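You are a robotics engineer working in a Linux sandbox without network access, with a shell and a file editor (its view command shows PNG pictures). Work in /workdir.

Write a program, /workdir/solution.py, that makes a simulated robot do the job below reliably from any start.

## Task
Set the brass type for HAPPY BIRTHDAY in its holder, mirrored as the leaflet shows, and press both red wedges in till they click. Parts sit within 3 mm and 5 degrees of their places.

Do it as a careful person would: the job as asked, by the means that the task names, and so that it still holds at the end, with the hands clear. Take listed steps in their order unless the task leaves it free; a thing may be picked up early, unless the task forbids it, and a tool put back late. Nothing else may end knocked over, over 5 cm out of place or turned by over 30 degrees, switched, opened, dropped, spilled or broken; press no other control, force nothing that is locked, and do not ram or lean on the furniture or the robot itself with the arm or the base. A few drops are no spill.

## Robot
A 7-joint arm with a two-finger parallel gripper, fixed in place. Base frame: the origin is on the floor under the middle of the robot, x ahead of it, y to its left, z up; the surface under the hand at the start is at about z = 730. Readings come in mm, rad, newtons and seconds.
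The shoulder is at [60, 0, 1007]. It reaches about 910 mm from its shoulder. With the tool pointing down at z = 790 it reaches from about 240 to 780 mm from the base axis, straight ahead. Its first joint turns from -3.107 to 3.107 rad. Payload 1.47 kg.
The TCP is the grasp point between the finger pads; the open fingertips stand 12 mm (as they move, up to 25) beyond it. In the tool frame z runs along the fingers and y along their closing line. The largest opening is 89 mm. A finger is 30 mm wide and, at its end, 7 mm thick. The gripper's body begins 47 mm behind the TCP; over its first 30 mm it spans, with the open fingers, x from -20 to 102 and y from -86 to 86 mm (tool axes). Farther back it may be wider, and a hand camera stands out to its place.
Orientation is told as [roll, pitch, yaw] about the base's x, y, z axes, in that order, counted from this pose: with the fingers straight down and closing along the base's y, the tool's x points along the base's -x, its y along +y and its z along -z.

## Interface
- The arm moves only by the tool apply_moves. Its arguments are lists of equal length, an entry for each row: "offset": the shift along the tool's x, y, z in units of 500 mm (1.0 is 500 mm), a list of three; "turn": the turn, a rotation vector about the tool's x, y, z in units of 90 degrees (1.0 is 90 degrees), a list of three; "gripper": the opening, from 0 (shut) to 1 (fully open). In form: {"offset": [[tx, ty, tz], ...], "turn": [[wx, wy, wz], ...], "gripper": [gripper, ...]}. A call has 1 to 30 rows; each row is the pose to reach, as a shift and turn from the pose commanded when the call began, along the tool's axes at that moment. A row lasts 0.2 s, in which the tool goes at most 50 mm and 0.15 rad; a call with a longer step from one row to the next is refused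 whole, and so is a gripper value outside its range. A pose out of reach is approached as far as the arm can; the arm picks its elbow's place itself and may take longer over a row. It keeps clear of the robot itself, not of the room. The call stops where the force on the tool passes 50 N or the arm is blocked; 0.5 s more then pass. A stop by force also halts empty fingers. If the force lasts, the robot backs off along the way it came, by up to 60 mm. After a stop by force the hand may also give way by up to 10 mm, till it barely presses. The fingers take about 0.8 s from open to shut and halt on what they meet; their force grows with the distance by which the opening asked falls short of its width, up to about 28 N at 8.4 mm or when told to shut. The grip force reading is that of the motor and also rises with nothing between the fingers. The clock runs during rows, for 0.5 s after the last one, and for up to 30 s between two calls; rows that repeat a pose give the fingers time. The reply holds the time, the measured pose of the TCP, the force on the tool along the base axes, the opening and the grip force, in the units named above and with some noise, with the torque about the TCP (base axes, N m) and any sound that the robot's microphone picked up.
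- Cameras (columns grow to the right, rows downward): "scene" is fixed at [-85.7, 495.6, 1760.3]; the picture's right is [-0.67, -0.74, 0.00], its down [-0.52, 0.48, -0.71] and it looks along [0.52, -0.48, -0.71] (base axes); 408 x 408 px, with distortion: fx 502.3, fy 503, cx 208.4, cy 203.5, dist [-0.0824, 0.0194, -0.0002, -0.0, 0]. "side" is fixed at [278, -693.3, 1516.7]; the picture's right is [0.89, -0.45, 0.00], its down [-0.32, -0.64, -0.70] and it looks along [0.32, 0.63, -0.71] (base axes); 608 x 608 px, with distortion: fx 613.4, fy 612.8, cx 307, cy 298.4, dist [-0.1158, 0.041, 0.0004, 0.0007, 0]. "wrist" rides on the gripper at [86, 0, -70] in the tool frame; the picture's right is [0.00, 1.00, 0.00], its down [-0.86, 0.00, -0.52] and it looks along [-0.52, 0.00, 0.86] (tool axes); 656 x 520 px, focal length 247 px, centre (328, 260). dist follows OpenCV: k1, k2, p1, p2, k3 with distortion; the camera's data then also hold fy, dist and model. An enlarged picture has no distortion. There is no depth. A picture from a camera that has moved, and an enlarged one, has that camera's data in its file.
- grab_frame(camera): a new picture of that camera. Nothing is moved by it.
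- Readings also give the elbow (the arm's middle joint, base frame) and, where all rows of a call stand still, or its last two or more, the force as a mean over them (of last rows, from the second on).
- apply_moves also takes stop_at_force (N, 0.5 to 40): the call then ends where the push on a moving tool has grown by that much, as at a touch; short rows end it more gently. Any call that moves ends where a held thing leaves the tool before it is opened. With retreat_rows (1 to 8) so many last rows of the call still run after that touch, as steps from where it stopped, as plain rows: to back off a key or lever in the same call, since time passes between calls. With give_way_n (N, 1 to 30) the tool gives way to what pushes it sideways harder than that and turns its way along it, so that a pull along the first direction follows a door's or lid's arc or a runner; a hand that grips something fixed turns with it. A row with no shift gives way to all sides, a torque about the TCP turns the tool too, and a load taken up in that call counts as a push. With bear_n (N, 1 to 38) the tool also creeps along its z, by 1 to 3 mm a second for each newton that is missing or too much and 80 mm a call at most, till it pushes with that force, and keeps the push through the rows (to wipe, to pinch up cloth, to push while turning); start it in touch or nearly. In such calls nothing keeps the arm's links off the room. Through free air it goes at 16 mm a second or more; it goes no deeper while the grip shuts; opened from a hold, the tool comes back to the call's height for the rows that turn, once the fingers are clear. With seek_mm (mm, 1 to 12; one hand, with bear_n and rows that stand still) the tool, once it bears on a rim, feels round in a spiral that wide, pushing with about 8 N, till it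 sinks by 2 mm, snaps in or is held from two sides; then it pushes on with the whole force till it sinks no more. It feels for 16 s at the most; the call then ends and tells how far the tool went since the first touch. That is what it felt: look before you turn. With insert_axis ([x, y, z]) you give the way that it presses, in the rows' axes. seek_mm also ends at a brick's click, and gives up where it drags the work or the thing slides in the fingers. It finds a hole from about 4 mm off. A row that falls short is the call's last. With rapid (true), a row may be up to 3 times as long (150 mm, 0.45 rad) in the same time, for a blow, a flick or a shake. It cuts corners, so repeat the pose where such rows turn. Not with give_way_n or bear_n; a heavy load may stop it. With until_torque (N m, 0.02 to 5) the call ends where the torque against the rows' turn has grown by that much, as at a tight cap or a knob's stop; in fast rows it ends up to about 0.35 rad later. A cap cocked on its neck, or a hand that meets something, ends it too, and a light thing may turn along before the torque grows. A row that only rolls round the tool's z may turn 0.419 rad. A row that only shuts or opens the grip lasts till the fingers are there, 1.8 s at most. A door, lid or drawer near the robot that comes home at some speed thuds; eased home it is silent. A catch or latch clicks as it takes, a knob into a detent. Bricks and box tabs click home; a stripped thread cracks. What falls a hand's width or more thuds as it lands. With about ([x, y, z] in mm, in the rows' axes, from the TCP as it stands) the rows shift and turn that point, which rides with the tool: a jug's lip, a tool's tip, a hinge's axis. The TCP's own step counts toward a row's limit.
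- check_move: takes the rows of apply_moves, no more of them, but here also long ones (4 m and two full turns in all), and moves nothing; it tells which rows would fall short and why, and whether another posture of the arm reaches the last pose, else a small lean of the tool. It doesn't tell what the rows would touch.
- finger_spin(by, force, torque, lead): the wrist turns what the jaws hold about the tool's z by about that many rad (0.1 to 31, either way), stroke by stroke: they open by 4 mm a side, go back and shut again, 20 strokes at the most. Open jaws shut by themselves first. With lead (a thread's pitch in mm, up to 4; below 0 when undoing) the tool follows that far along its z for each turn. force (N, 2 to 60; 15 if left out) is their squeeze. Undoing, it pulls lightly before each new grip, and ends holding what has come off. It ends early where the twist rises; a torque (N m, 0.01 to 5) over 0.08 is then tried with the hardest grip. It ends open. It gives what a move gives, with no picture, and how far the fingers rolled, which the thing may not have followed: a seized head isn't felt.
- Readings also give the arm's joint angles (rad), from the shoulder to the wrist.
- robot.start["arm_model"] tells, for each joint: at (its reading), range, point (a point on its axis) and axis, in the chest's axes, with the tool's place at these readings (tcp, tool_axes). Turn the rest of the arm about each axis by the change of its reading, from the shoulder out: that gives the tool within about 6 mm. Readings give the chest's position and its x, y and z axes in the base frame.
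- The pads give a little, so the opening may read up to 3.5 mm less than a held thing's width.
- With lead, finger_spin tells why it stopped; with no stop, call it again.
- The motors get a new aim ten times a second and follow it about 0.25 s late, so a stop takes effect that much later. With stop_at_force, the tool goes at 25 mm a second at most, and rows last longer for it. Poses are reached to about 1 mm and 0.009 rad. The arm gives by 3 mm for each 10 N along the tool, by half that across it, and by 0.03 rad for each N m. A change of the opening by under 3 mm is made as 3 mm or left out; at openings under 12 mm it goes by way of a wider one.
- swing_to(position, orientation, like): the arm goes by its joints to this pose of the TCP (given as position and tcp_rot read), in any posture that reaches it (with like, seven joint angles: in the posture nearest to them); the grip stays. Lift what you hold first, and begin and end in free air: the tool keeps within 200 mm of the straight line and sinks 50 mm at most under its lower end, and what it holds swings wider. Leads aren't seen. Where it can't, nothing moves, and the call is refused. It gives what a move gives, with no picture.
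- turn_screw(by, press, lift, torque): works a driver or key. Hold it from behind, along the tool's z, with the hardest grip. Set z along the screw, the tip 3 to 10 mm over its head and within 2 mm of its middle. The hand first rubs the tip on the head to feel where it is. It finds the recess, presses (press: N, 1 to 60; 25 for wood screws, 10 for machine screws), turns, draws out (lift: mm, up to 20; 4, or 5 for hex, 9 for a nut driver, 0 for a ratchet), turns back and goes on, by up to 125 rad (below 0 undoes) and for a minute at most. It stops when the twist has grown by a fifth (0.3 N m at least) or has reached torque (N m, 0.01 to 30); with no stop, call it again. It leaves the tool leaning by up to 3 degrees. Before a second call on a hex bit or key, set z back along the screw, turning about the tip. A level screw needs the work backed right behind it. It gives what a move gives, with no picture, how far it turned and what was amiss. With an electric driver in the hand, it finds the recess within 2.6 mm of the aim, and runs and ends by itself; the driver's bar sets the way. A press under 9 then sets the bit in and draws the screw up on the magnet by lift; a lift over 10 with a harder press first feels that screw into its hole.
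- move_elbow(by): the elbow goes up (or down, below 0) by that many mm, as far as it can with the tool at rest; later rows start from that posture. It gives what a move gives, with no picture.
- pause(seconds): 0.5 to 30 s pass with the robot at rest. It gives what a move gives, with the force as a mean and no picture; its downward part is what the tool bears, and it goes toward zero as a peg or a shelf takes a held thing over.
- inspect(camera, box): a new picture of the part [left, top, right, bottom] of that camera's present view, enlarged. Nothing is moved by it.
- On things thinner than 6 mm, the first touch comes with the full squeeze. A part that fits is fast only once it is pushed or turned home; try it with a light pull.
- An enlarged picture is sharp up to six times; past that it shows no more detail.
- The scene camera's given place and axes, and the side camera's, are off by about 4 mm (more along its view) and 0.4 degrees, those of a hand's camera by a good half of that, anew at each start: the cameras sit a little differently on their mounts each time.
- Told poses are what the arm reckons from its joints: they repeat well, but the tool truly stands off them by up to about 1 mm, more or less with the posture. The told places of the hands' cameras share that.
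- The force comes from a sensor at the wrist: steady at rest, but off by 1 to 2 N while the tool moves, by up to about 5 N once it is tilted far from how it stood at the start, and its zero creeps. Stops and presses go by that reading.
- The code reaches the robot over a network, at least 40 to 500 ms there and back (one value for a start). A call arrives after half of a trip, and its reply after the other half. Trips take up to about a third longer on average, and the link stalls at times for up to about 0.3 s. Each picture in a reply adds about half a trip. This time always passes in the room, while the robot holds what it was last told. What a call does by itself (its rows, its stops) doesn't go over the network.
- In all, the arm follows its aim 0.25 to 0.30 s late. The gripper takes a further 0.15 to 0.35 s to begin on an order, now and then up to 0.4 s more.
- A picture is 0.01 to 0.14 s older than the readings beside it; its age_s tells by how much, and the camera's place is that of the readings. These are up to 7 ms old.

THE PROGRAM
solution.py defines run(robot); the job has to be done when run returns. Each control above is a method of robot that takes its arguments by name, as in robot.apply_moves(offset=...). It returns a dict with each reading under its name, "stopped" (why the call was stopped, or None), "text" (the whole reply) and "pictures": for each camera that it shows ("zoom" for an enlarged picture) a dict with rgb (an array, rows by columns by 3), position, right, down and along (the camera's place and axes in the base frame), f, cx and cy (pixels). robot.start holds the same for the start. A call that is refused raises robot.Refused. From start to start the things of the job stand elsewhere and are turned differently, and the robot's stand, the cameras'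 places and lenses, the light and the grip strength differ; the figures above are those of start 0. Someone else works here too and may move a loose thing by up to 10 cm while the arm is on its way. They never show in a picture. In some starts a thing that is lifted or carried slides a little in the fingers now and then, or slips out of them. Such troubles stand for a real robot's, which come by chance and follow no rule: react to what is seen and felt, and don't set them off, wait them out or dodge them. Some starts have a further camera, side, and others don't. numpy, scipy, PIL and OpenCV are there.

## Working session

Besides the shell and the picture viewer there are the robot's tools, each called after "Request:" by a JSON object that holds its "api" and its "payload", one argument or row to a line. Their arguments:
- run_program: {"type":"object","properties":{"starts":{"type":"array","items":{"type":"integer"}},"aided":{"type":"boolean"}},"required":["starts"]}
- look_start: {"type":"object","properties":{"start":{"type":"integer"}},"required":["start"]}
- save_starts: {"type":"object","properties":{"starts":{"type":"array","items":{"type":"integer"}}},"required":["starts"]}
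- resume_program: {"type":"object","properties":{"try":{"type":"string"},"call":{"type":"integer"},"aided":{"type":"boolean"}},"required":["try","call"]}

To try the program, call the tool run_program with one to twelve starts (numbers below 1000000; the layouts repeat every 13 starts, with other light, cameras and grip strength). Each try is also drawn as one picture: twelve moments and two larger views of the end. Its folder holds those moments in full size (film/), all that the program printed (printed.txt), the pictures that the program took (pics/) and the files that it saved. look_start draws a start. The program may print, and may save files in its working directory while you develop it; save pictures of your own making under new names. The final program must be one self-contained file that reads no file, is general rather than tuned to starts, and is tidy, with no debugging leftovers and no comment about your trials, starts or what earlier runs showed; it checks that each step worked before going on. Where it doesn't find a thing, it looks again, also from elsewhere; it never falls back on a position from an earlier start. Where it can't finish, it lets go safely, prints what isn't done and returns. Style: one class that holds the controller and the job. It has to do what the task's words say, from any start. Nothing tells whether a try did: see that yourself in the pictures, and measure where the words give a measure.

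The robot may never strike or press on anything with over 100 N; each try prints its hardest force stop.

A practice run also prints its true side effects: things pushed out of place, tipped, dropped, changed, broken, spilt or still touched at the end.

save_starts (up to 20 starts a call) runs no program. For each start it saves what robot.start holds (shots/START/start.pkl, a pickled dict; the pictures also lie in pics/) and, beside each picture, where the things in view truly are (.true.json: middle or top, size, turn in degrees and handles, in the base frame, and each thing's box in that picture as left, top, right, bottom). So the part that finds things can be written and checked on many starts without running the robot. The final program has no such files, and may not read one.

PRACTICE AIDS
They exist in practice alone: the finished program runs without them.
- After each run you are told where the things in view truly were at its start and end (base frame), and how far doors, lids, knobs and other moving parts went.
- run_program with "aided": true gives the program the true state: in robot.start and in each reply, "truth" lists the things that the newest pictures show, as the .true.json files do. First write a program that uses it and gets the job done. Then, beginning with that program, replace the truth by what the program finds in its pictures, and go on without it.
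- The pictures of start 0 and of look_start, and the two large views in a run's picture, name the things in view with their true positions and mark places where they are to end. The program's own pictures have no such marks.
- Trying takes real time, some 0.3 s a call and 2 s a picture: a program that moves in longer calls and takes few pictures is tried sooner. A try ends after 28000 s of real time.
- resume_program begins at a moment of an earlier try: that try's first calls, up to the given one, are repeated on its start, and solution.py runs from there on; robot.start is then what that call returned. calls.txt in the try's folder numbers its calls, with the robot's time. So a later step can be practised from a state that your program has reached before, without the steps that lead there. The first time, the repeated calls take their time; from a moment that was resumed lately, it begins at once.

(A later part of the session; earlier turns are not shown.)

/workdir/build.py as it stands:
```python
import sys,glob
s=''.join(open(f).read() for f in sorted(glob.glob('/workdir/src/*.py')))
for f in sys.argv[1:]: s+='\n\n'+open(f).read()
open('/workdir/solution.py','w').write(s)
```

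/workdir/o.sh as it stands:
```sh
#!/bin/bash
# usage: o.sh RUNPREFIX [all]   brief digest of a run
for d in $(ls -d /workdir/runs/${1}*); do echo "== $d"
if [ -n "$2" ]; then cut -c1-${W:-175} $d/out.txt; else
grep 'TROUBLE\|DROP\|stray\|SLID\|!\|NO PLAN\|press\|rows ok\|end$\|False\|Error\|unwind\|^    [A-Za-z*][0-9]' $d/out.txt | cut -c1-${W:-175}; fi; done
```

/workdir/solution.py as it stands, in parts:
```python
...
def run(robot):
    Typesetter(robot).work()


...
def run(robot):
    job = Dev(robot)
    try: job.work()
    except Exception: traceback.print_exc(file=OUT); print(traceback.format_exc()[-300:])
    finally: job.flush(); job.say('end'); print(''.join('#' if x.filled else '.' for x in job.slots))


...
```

```bash
cd /workdir && W=200 ./o.sh 030 | grep -v '^    [A-Za-z*][0-9]' | head -150
```

```text
== /workdir/runs/030_start1
[91 104s] DROP 1 A slot 2 [['star type', [511.0, 50.0, 751.0], [27.0, 25.0, 23.0], -55.0, 0], ['letter a type', [607.0, 137.0, 764.0], [22.0, 25.0, 23.0], -85.0, 51]]
[91 104s] TROUBLE RuntimeError('test drop') ['put']
[91 104s]   unwind [ 0.57  0.47 -0.28  1.7  -0.03  1.04  1.89]
    stray A [606.3 137.5 762.8] up[ 0.01 -0.76  0.65] q0.75 L0.87 [10.8 12.5 10.3]
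[169 208s] DROP 2 A slot 2 [['star type', [511.0, 50.0, 751.0], [27.0, 25.0, 23.0], -55.0, 0]]
[169 208s] TROUBLE RuntimeError('test drop') ['put']
[169 208s]   unwind [ 0.41  0.39 -0.28  1.82  0.39  0.95  1.5 ]
    stray A [607.  136.6 757.5] up[ 0. -0.  1.] q0.68 L0.98 [10.8 12.5 10.3]
[233 284s] DROP 3 A slot 2 [['star type', [511.0, 50.0, 751.0], [27.0, 25.0, 23.0], -55.0, 0], ['letter a type', [604.0, 133.0, 764.0], [22.0, 25.0, 23.0], -88.0, 42]]
[233 284s] TROUBLE RuntimeError('test drop') ['put']
[233 284s]   unwind [ 0.18  0.41  0.13  1.76 -0.19  1.02 -1.16]
    stray A [603.7 133.  761.9] up[ 0.01 -0.65  0.76] q0.68 L0.97 [10.8 12.5 10.3]
[375 491s] DROP 4 Y slot 5 [['star type', [511.0, 50.0, 751.0], [27.0, 25.0, 23.0], -55.0, 0], ['letter y type', [563.0, 150.0, 762.0], [20.0, 25.0, 23.0], -92.0, 136]]
[375 491s] TROUBLE RuntimeError('test drop') ['put']
[375 491s]   unwind [ 0.    0.39  0.35  1.81 -0.25  1.   -1.1 ]
    stray None [563.9 150.  763.1] up[ 0.01 -0.7  -0.71] q0.61 L0.00 [10.  12.2 10.1]
[447 582s] DROP 5 Y slot 5 [['star type', [511.0, 50.0, 751.0], [27.0, 25.0, 23.0], -55.0, 0], ['letter y type', [608.0, 195.0, 762.0], [20.0, 25.0, 23.0], -179.0, 90]]
[447 582s] TROUBLE RuntimeError('test drop') ['put']
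[447 582s]   unwind [ 0.33  0.42 -0.09  1.75  0.21  0.97  1.52]
    stray Y [607.6 194.6 762.4] up[0.87 0.49 0.  ] q0.71 L0.86 [10.2 12.5 10.3]
[521 675s]   hold SLID [-0.33 -0.01 -0.29] -3.4 q0.75 L0.93 w25.1
[521 675s]   hold SLID [-2.22  0.07  2.36] -2.5 q0.93 L0.94 w25.1
[559 747s] DROP 6 * slot 6 [['star type', [612.0, 206.0, 766.0], [27.0, 25.0, 23.0], 55.0, 31]]
[559 747s] TROUBLE RuntimeError('test drop') ['put']
[559 747s]   unwind [ 0.28  0.7   0.21  1.29 -0.27  1.33 -0.59]
[580 762s]   unwind [-0.42  0.01  1.4   2.2  -0.67  0.75  1.44]
    stray * [611.9 206.7 765. ] up[ 0.32 -0.37  0.87] q0.72 L0.99 [13.6 12.5 10.3]
[629 838s] TROUBLE RuntimeError('a part is not where it was') ['pick', 'relocate', 'relocate']
[629 838s]   unwind [ 0.54  0.76 -0.04  1.33  0.04  1.05 -0.27]
[697 913s] DROP 7 I slot 8 [['letter i type', [562.0, 112.0, 760.0], [12.0, 25.0, 23.0], -17.0, 90]]
[697 913s] TROUBLE RuntimeError('test drop') ['put']
[697 913s]   unwind [ 0.52  0.25 -0.35  2.01  0.14  0.9   1.44]
    stray I [561.4 111.2 759.6] up[-0. -1. -0.] q0.68 L0.86 [ 6.  12.5 10.3]
[868 1176s]   unwind [-1.58 -0.82  2.6   1.46 -0.04  1.24 -0.96]
[928 1279s] rows ok
   ! 973 None {'heard': 'snap'} [-10.5  -3.5  23.7]
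[974 1358s] press True
   ! 1008 None {'heard': 'snap'} [-10.1  -3.5  23.1]
[1009 1420s] press True
[1013 1423s] rows ok
[1013 1423s] end
== /workdir/runs/030_start8
[142 196s] DROP 1 Y slot 5 [['letter y type', [663.0, 164.0, 782.0], [20.0, 25.0, 23.0], -50.0, 0]]
[142 196s] TROUBLE RuntimeError('test drop') ['put']
[142 196s]   unwind [ 0.48  0.54 -0.17  1.59 -0.09  0.96  1.28]
[184 220s]   seated P False [0.26 0.17 0.24] [ 0.13  0.2  -0.12] q0.25 L0.29
    stray Y [663.6 164.  780.9] up[ 0.   -0.01  1.  ] q0.72 L0.95 [10.2 12.5 10.3]
   ! 223 stopped in row 4: the held thing left the tool; the commande {} [ 0.   0.  -0.6]
[223 302s] TROUBLE RuntimeError('the arm stopped on its way (stopped in row 4: the held thing left the tool; the commanded pose is now the  ['pick', 'move']
[223 302s]   unwind [-0.02  0.14  0.17  2.47  1.48  0.28 -0.25]
[297 389s] DROP 2 B slot 7 []
[297 389s] TROUBLE RuntimeError('test drop') ['put']
[297 389s]   unwind [ 0.48  0.46 -0.27  1.72 -0.27  1.08  1.94]
[391 527s] DROP 3 B slot 7 [['letter b type', [613.0, 75.0, 763.0], [20.0, 25.0, 23.0], -81.0, 35]]
[391 527s] TROUBLE RuntimeError('test drop') ['put']
[391 527s]   unwind [-0.06  0.44  0.27  1.73 -0.2   1.05 -0.76]
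    stray B [612.8  74.1 762.3] up[ 0.   -0.56  0.83] q0.68 L0.91 [ 9.8 12.5 10.3]
[532 725s] DROP 4 H slot 11 [['letter h type', [610.0, 154.0, 765.0], [21.0, 25.0, 23.0], -116.0, 32]]
[532 725s] TROUBLE RuntimeError('test drop') ['put']
[532 725s]   unwind [ 0.62  0.47 -0.34  1.72  0.02  1.    1.68]
    stray H [609.4 153.4 764.1] up[ 0.26 -0.46  0.85] q0.75 L0.96 [10.4 12.5 10.3]
   ! 584 stopped in row 10: the held thing left the tool; the command {} [-0.5  0.4 -1.1]
[584 788s] TROUBLE RuntimeError('the arm stopped on its way (stopped in row 10: the held thing left the tool; the commanded pose is now the ['put', 'put', 'travel', 'move']
[584 788s]   unwind [ 1.01  0.47 -0.23  2.01 -0.53  1.03  2.37]
   ! 639 stopped in row 4: the held thing left the tool; the commande {} [ 0.5 -0.5 -0.5]
[639 851s] TROUBLE RuntimeError('the arm stopped on its way (stopped in row 4: the held thing left the tool; the commanded pose is now the  ['pick', 'move']
[639 851s]   unwind [ 0.43  0.25  0.1   2.21 -0.04  0.68  0.23]
[766 1042s] DROP 5 Y slot 14 [['letter y type', [608.0, 213.0, 765.0], [20.0, 25.0, 23.0], -121.0, 37]]
[766 1042s] TROUBLE RuntimeError('test drop') ['put']
[766 1042s]   unwind [ 0.06  0.46  0.29  1.74  0.09  0.9  -1.3 ]
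    stray Y [608.5 212.7 764.5] up[ 0.35 -0.47  0.81] q0.77 L0.94 [10.2 12.5 10.3]
[830 1121s]   hold SLID [1.18 0.11 1.12] 0.9 q0.86 L0.72 w25.2
[830 1121s]   hold SLID [0.18 0.02 2.43] 1.9 q0.95 L0.76 w25.2
[841 1136s] rows ok
   ! 887 None {'heard': 'snap'} [-12.   -4.   23.7]
[888 1214s] press True
   ! 932 None {'heard': 'snap'} [-8.4 -2.8 16.9]
[933 1285s] press True
[937 1288s] rows ok
[937 1288s] end
== /workdir/runs/030_start9
[73 89s]   hold SLID [1.15 0.1  0.93] -3.7 q0.69 L0.67 w25.2
[73 89s]   hold SLID [-0.98 -0.04  4.1 ] -1.6 q0.93 L0.77 w25.2
[105 143s] DROP 1 P slot 3 [['letter p type', [600.0, -6.0, 782.0], [18.0, 25.0, 23.0], -78.0, 0], ['locking wedge', [657.0, 160.0, 746.0], [14.0, 25.0, 20.0], -92.0, 90]]
[105 143s] TROUBLE RuntimeError('test drop') ['put']
[105 143s]   unwind [ 0.09  0.32 -0.1   1.89  0.08  0.94  1.31]
[148 176s]   seated H False [ 0.4   0.09 -0.19] [-0.33  0.1  -0.22] q0.40 L0.25
    stray P [600.   -6.3 781.1] up[0.   0.02 1.  ] q0.78 L0.95 [ 9.2 12.5 10.3]
[166 225s] DROP 2 P slot 3 [['letter p type', [607.0, 11.0, 782.0], [18.0, 25.0, 23.0], -67.0, 0], ['locking wedge', [657.0, 160.0, 746.0], [14.0, 25.0, 20.0], -92.0, 90]]
[166 225s] TROUBLE RuntimeError('test drop') ['put']
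[166 225s]   unwind [ 0.09  0.33 -0.05  1.89 -0.01  0.92  1.19]
[208 258s]   seated H False [ 0.59 -0.07 -0.09] [-0.02 -0.04  0.22] q0.68 L0.60
[208 258s]   seated A False [0.45 0.31 0.28] [0.11 0.16 0.61] q0.27 L0.39
    stray P [607.4  10.6 780.5] up[0.01 0.01 1.  ] q0.79 L0.95 [ 9.2 12.5 10.3]
[256 365s]   hold SLID [ 0.29 -0.05  0.22] -3.7 q0.85 L0.63 w25.2
[256 365s]   hold SLID [-0.36 -0.05  1.25] -3.3 q0.89 L0.68 w25.2
[303 449s] DROP 3 I slot 8 [['letter i type', [565.0, 11.0, 764.0], [12.0, 25.0, 23.0], -70.0, 45], ['locking wedge', [657.0, 160.0, 746.0], [14.0, 25.0, 20.0], -92.0, 90]]
[303 449s] TROUBLE RuntimeError('test drop') ['put']
[303 449s]   unwind [ 0.71  0.38 -0.64  1.92 -0.01  1.    1.92]
    stray I [565.9  10.8 762.2] up[-0.01  0.7   0.71] q0.73 L0.94 [ 6.  12.5 10.3]
[376 552s] DROP 4 I slot 8 [['letter i type', [562.0, 8.0, 764.0], [12.0, 25.0, 23.0], 84.0, 103], ['locking wedge', [657.0, 160.0, 746.0], [14.0, 25.0, 20.0], -92.0, 90]]
[376 552s] TROUBLE RuntimeError('test drop') ['put']
[376 552s]   unwind [ 0.25  0.17 -0.16  2.14 -0.21  0.79  1.41]
    stray I [562.6   6.1 764.2] up[-0.96  0.18 -0.23] q0.64 L0.85 [ 6.  12.5 10.3]
[477 700s] DROP 5 R slot 9 [['letter r type', [563.0, -26.0, 782.0], [20.0, 25.0, 23.0], -89.0, 0], ['locking wedge', [657.0, 160.0, 746.0], [14.0, 25.0, 20.0], -92.0, 90]]
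[477 700s] TROUBLE RuntimeError('test drop') ['put']
[477 700s]   unwind [-0.02  0.24 -0.12  2.02  0.27  0.94  1.27]
[516 731s]   seated B False [ 1.73 -0.36  1.12] [-0.06  0.08  0.61] q0.20 L0.20
    stray R [563.  -26.8 780.6] up[0.01 0.01 1.  ] q0.75 L0.96 [10.  12.5 10.3]
[534 776s] DROP 6 R slot 9 [['letter r type', [563.0, 19.0, 763.0], [20.0, 25.0, 23.0], -92.0, 31], ['locking wedge', [657.0, 160.0, 746.0], [14.0, 25.0, 20.0], -92.0, 90]]
[534 776s] TROUBLE RuntimeError('test drop') ['put']
[534 776s]   unwind [-0.06  0.21  0.09  2.06  0.03  0.85  2.09]
    stray R [562.7  17.7 762.3] up[ 0.01 -0.52  0.86] q0.82 L0.98 [10.  12.5 10.3]
[588 852s]   hold SLID [1.3  0.   1.12] 1.5 q0.85 L0.91 w19.9
[588 852s]   hold SLID [ 0.18 -0.03  2.07] 0.2 q0.89 L0.93 w19.9
[604 881s] DROP 7 R slot 9 [['locking wedge', [657.0, 160.0, 746.0], [14.0, 25.0, 20.0], -92.0, 90]]
[604 881s] TROUBLE RuntimeError('test drop') ['put']
[604 881s]   unwind [-0.21  0.15  0.12  2.15  0.21  0.81 -1.45]
   ! 659 stopped in row 8: the held thing left the tool; the commande {} [-0.2 -0.7  0. ]
[659 953s] TROUBLE RuntimeError('the arm stopped on its way (stopped in row 8: the held thing left the tool; the commanded pose is now the  ['put', 'put', 'travel', 'move']
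[659 953s]   unwind [-0.17  0.11 -0.04  2.42  0.02  0.61  0.74]
[717 1026s]   hold SLID [0.18 0.01 0.16] 5.0 q0.61 L0.00 w25.2
[717 1026s]   hold SLID [-1.43  0.01  1.71] 4.7 q0.70 L0.00 w25.2
[838 1230s] rows ok
   ! 871 None {'heard': 'snap'} [-8.2 -3.5 17.4]
[872 1300s] press True
   ! 905 None {'heard': 'snap'} [-7.7 -2.1 18. ]
[906 1369s] press True
[910 1373s] rows ok
[910 1373s] end
```

View /workdir/runs/030_start8/film.png

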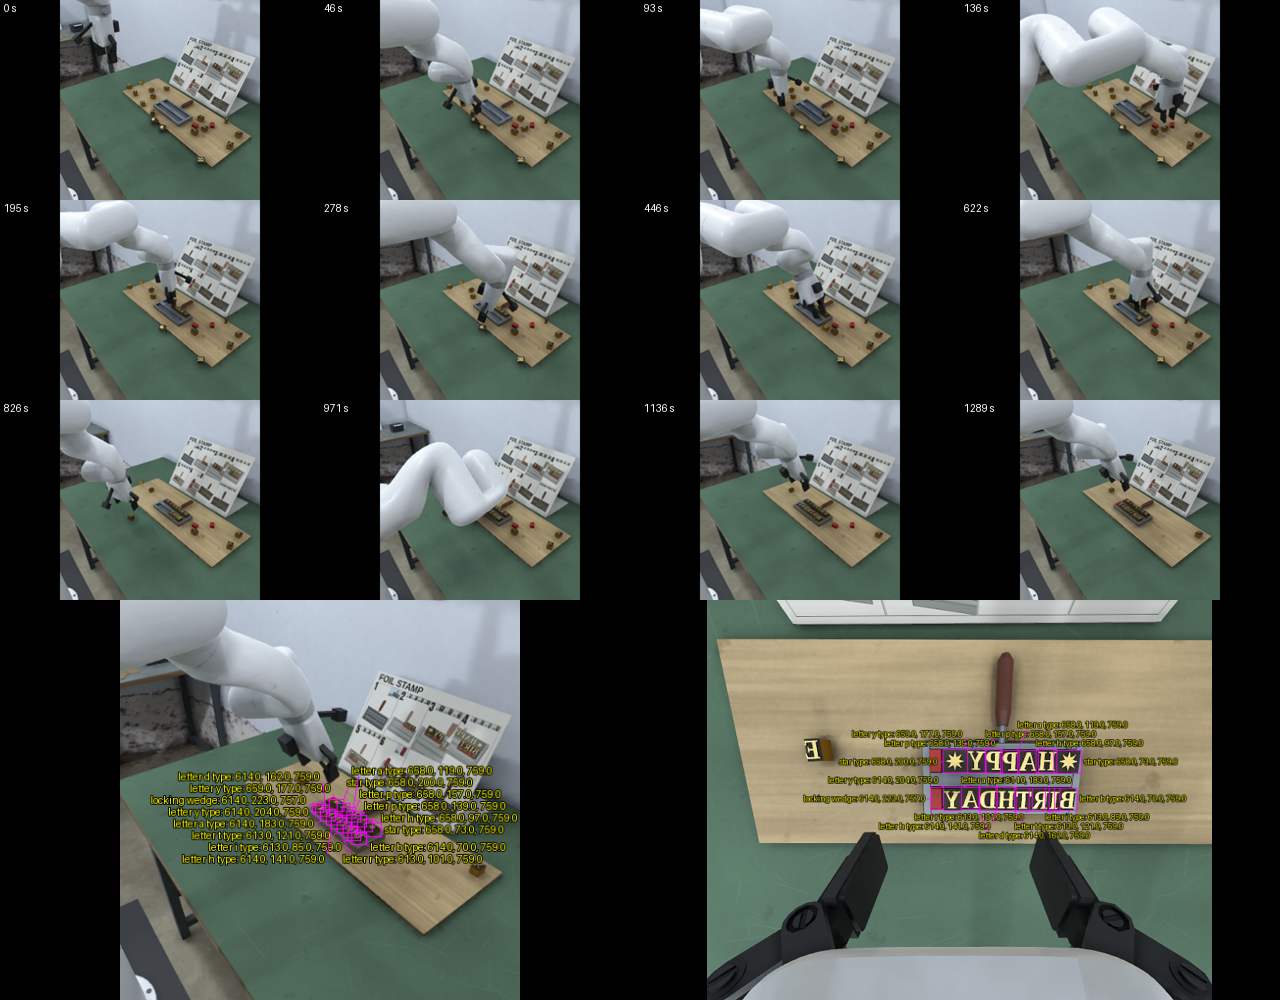

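```bash
cd /workdir && awk 'length>120 {print FILENAME":"FNR": "length}' src/*.py | wc -l; awk 'length>120 {print FILENAME":"FNR": "$0}' src/*.py; cat sub.py; python - <<'E'
import ast,subprocess
subprocess.run(['python','build.py'])
t=ast.parse(open('solution.py').read())
for n in ast.walk(t):
    if isinstance(n,ast.FunctionDef) and not ast.get_docstring(n): print(n.name,n.end_lineno-n.lineno,end='; ')
E
which pyflakes flake8 pylint black ruff; python -c "import pyflakes" 2>&1
```

```text
33
src/a_head.py:67: BENCH_GRID = np.stack(np.meshgrid(np.arange(100.0, 1000, 4), np.arange(-800.0, 800, 4), 0.0, indexing="ij"), -1)[:, :, 0]
src/b_arm.py:24:         return pose(Rotation.from_euler("xyz", self.reading["tcp_rot"]).as_matrix() @ DOWNWARD, self.reading["position"])
src/b_arm.py:101:         self.follow(self.line(self.aim, near, 20)[:None if way > 6 else 0] + self.line(near, goal, 2) + [goal], stop_at_force=force)
src/c_eye.py:55:             self.travel(pose(self.board[:3, :3] @ attitude(270, 14), moved(self.board, (aside, -120, 135))), FULL_OPENING)
src/c_eye.py:59:             fit = self.align(self.measured(), views, lambda T, view: [(view.light, edges, True)], (6, 4, 2, 1, 0.5, 0.5),
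src/d_fit.py:49:                 step = np.linalg.solve(J.T @ (J * trust[:, None]) + np.diag(stiffness), J.T @ (trust * miss) - stiffness * x)
src/d_fit.py:132:         for parents, children, size in [(50, 16, 1)] * 2 + [(24, 24, 0.7)] * 3 + [(10, 40, 0.4)] * 4 + [(4, 70, 0.2)] * 5:
src/d_fit.py:151:         return sample(view.light if image is None else image, project(view, moved(T, np.dstack([x, y, x * 0 + height]))))
src/d_fit.py:172:                 if self.facing(view, side) < 0.35 or self.face_picture(view, side, height - RELIEF, 5, view.brass).mean() > 0.9:
src/d_fit.py:200:                     likeness.append(cv2.matchTemplate(picture[:, margin:47 - margin], stencil, cv2.TM_CCOEFF_NORMED).max())
src/d_fit.py:215:         blocks = [self.refine(self.search(place, views, paint, flat, storey), views, (2, 1.2, 0.8), FREE) for flat in (True, False)]
src/d_fit.py:221:             read = [guess for guess in read if (guess.likeness or 0) > 0.7 and guess.score > np.clip(blocks[0].score - 0.1, 0.45, 0.78)]
src/d_fit.py:230:         floors = self.holder[2, 3] - np.array([0, CHANNEL_DEPTH, 2 * HOLDER_HALF[2], 2 * HOLDER_HALF[2] + 2 * BOARD_HALF[2]])
src/d_fit.py:259:             height += (2 * TYPE_HALF_HEIGHT + RELIEF) * over(self.holder, (half - inset, TYPE_HALF_DEPTH - inset), (CHANNEL_HALF[0] - half, y))
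src/e_scene.py:41:         holder = self.rectangle((self.from_above(view, view.grey, rim_height) > 0.6) & (outside < 0), HOLDER_HALF, rim_height)
src/e_scene.py:47:         self.holder = max(sides, key=lambda T: sample(colours[..., 0].copy(), project(view, moved(T, handle))[None]).mean())
src/e_scene.py:49:         self.leaflet = self.find_leaflet((self.from_above(view, white, table) > 0.5) & (outside > 0) & (outside < 150), table)
src/e_scene.py:66:             a, b = min(zip(corners, np.roll(corners, 1, 0)), key=lambda side: np.linalg.norm(np.mean(side, 0) - self.board[:2, 3]))
src/e_scene.py:111:         found = [self.holder @ box((-5, HOLDER_HALF[1], -14), (5, 60, -4)), self.holder @ box((-11, 60, -18), (11, 148, 4))]
src/e_scene.py:129:         return np.r_[self.table(), [self.board @ box(-BOARD_HALF, BOARD_HALF)], walls + self.fixtures() + self.hulls(but)]
src/e_scene.py:134:         rays = np.dstack([(np.dstack([columns, rows]) - view.centre) / view.f, np.ones(rows.shape)]) @ view.pose[:3, :3].T
src/e_scene.py:186:         for x, y, tilt in ((240, -170, 30), (0, -170, 30), (-240, -170, 30), (-220, 40, 14), (0, 40, 14), (220, 40, 14)):
src/e_scene.py:258:             best = max(found, key=lambda other: other.score + 0.15 * (other.label is not None) + self.has_room(other, part))
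src/e_scene.py:283:         part = self.refine(new_part(slot.part.label, goal), views, (2.5, 1.5, 1, 0.7), (2, 2, 1, 0.03, 0.03, 0.03), body=False)
src/f_plan.py:18:         depth, offset = (grid.ravel() for grid in np.meshgrid((4, 5, 6, 7, 8, 9, 10, 12, 14, 16, 19), np.arange(-14.0, 15)))
src/f_plan.py:29:             covered = (np.abs(section[:, 0] - (middle[0] + offset)[:, None]) < 14.5) & (section[:, 2] < tip[:, None] - 0.25)
src/f_plan.py:41:         found = [Record(pose=self.holder @ slot.place, slot=slot, worth=80)] if slot and part.label == slot.part.label else []
src/f_plan.py:75:                     options.append(Record(grip=pose(grips.R, grips.places[total.argmax()]), width=grips.width, rest=rest,
src/g_job.py:153:         known = sorted((part for part in parts if part.label == label), key=lambda part: (not part.staged, -part.pose[2, 2]))
src/g_job.py:155:                         key=lambda part: (part.studied, not part.staged, np.abs(np.sort(part.half) - np.sort(slot.part.half)).sum()))
src/g_job.py:165:         doubtful = [part for part in self.parts if part.paint == slot.part.paint and not part.studied and part.score < 0.85]
src/g_job.py:172:         tools = [self.holder @ slot.place @ pose(attitude(yaw), (-2.5, 0, slot.part.half[2] + fingertip(0))) for yaw in (90, 270)]
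src/g_job.py:193:             self.travel(self.eye_at(moved(self.holder, (aside, 20, 230)), self.holder[:3, :3] @ attitude(270, 20)), FULL_OPENING)
def sub(f,a,b):
    s=open(f).read(); assert a in s,(f,a); open(f,'w').write(s.replace(a,b))
def between(f,a,b,new):
    s=open(f).read(); i=s.index(a); j=s.index(b,i+1) if b else len(s); open(f,'w').write(s[:i]+new+s[j:])
unit 1; ramp 1; rot 1; spin 1; rotvec 1; pose 3; shifted 1; inv 1; moved 1; turn_between 2; outlines 1; rim 2; project 2; sample 3; run 1; __init__ 15; measured 1; bearing 1; twist 2; reaches 1; move 2; set_opening 1; swing 4; view_of 2; eye_at 1; stencil 5; facing 1; settle 5; sees 1; from_above 1; fit_holder 3; table 1; obstacles 5; has_room 1; is_covered 2; clicked 1; work 11; room 1; aside 5; marks 8; rate 17; over 1; board_marks 1; fit 3; slide 1; strain 4; Traceback (most recent call last):
  File "<string>", line 1, in <module>
    import pyflakes
ModuleNotFoundError: No module named 'pyflakes'which: no pyflakes in (/usr/local/sbin:/usr/local/bin:/usr/sbin:/usr/bin:/sbin:/bin)
which: no flake8 in (/usr/local/sbin:/usr/local/bin:/usr/sbin:/usr/bin:/sbin:/bin)
which: no pylint in (/usr/local/sbin:/usr/local/bin:/usr/sbin:/usr/bin:/sbin:/bin)
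which: no black in (/usr/local/sbin:/usr/local/bin:/usr/sbin:/usr/bin:/sbin:/bin)
which: no ruff in (/usr/local/sbin:/usr/local/bin:/usr/sbin:/usr/bin:/sbin:/bin)
```

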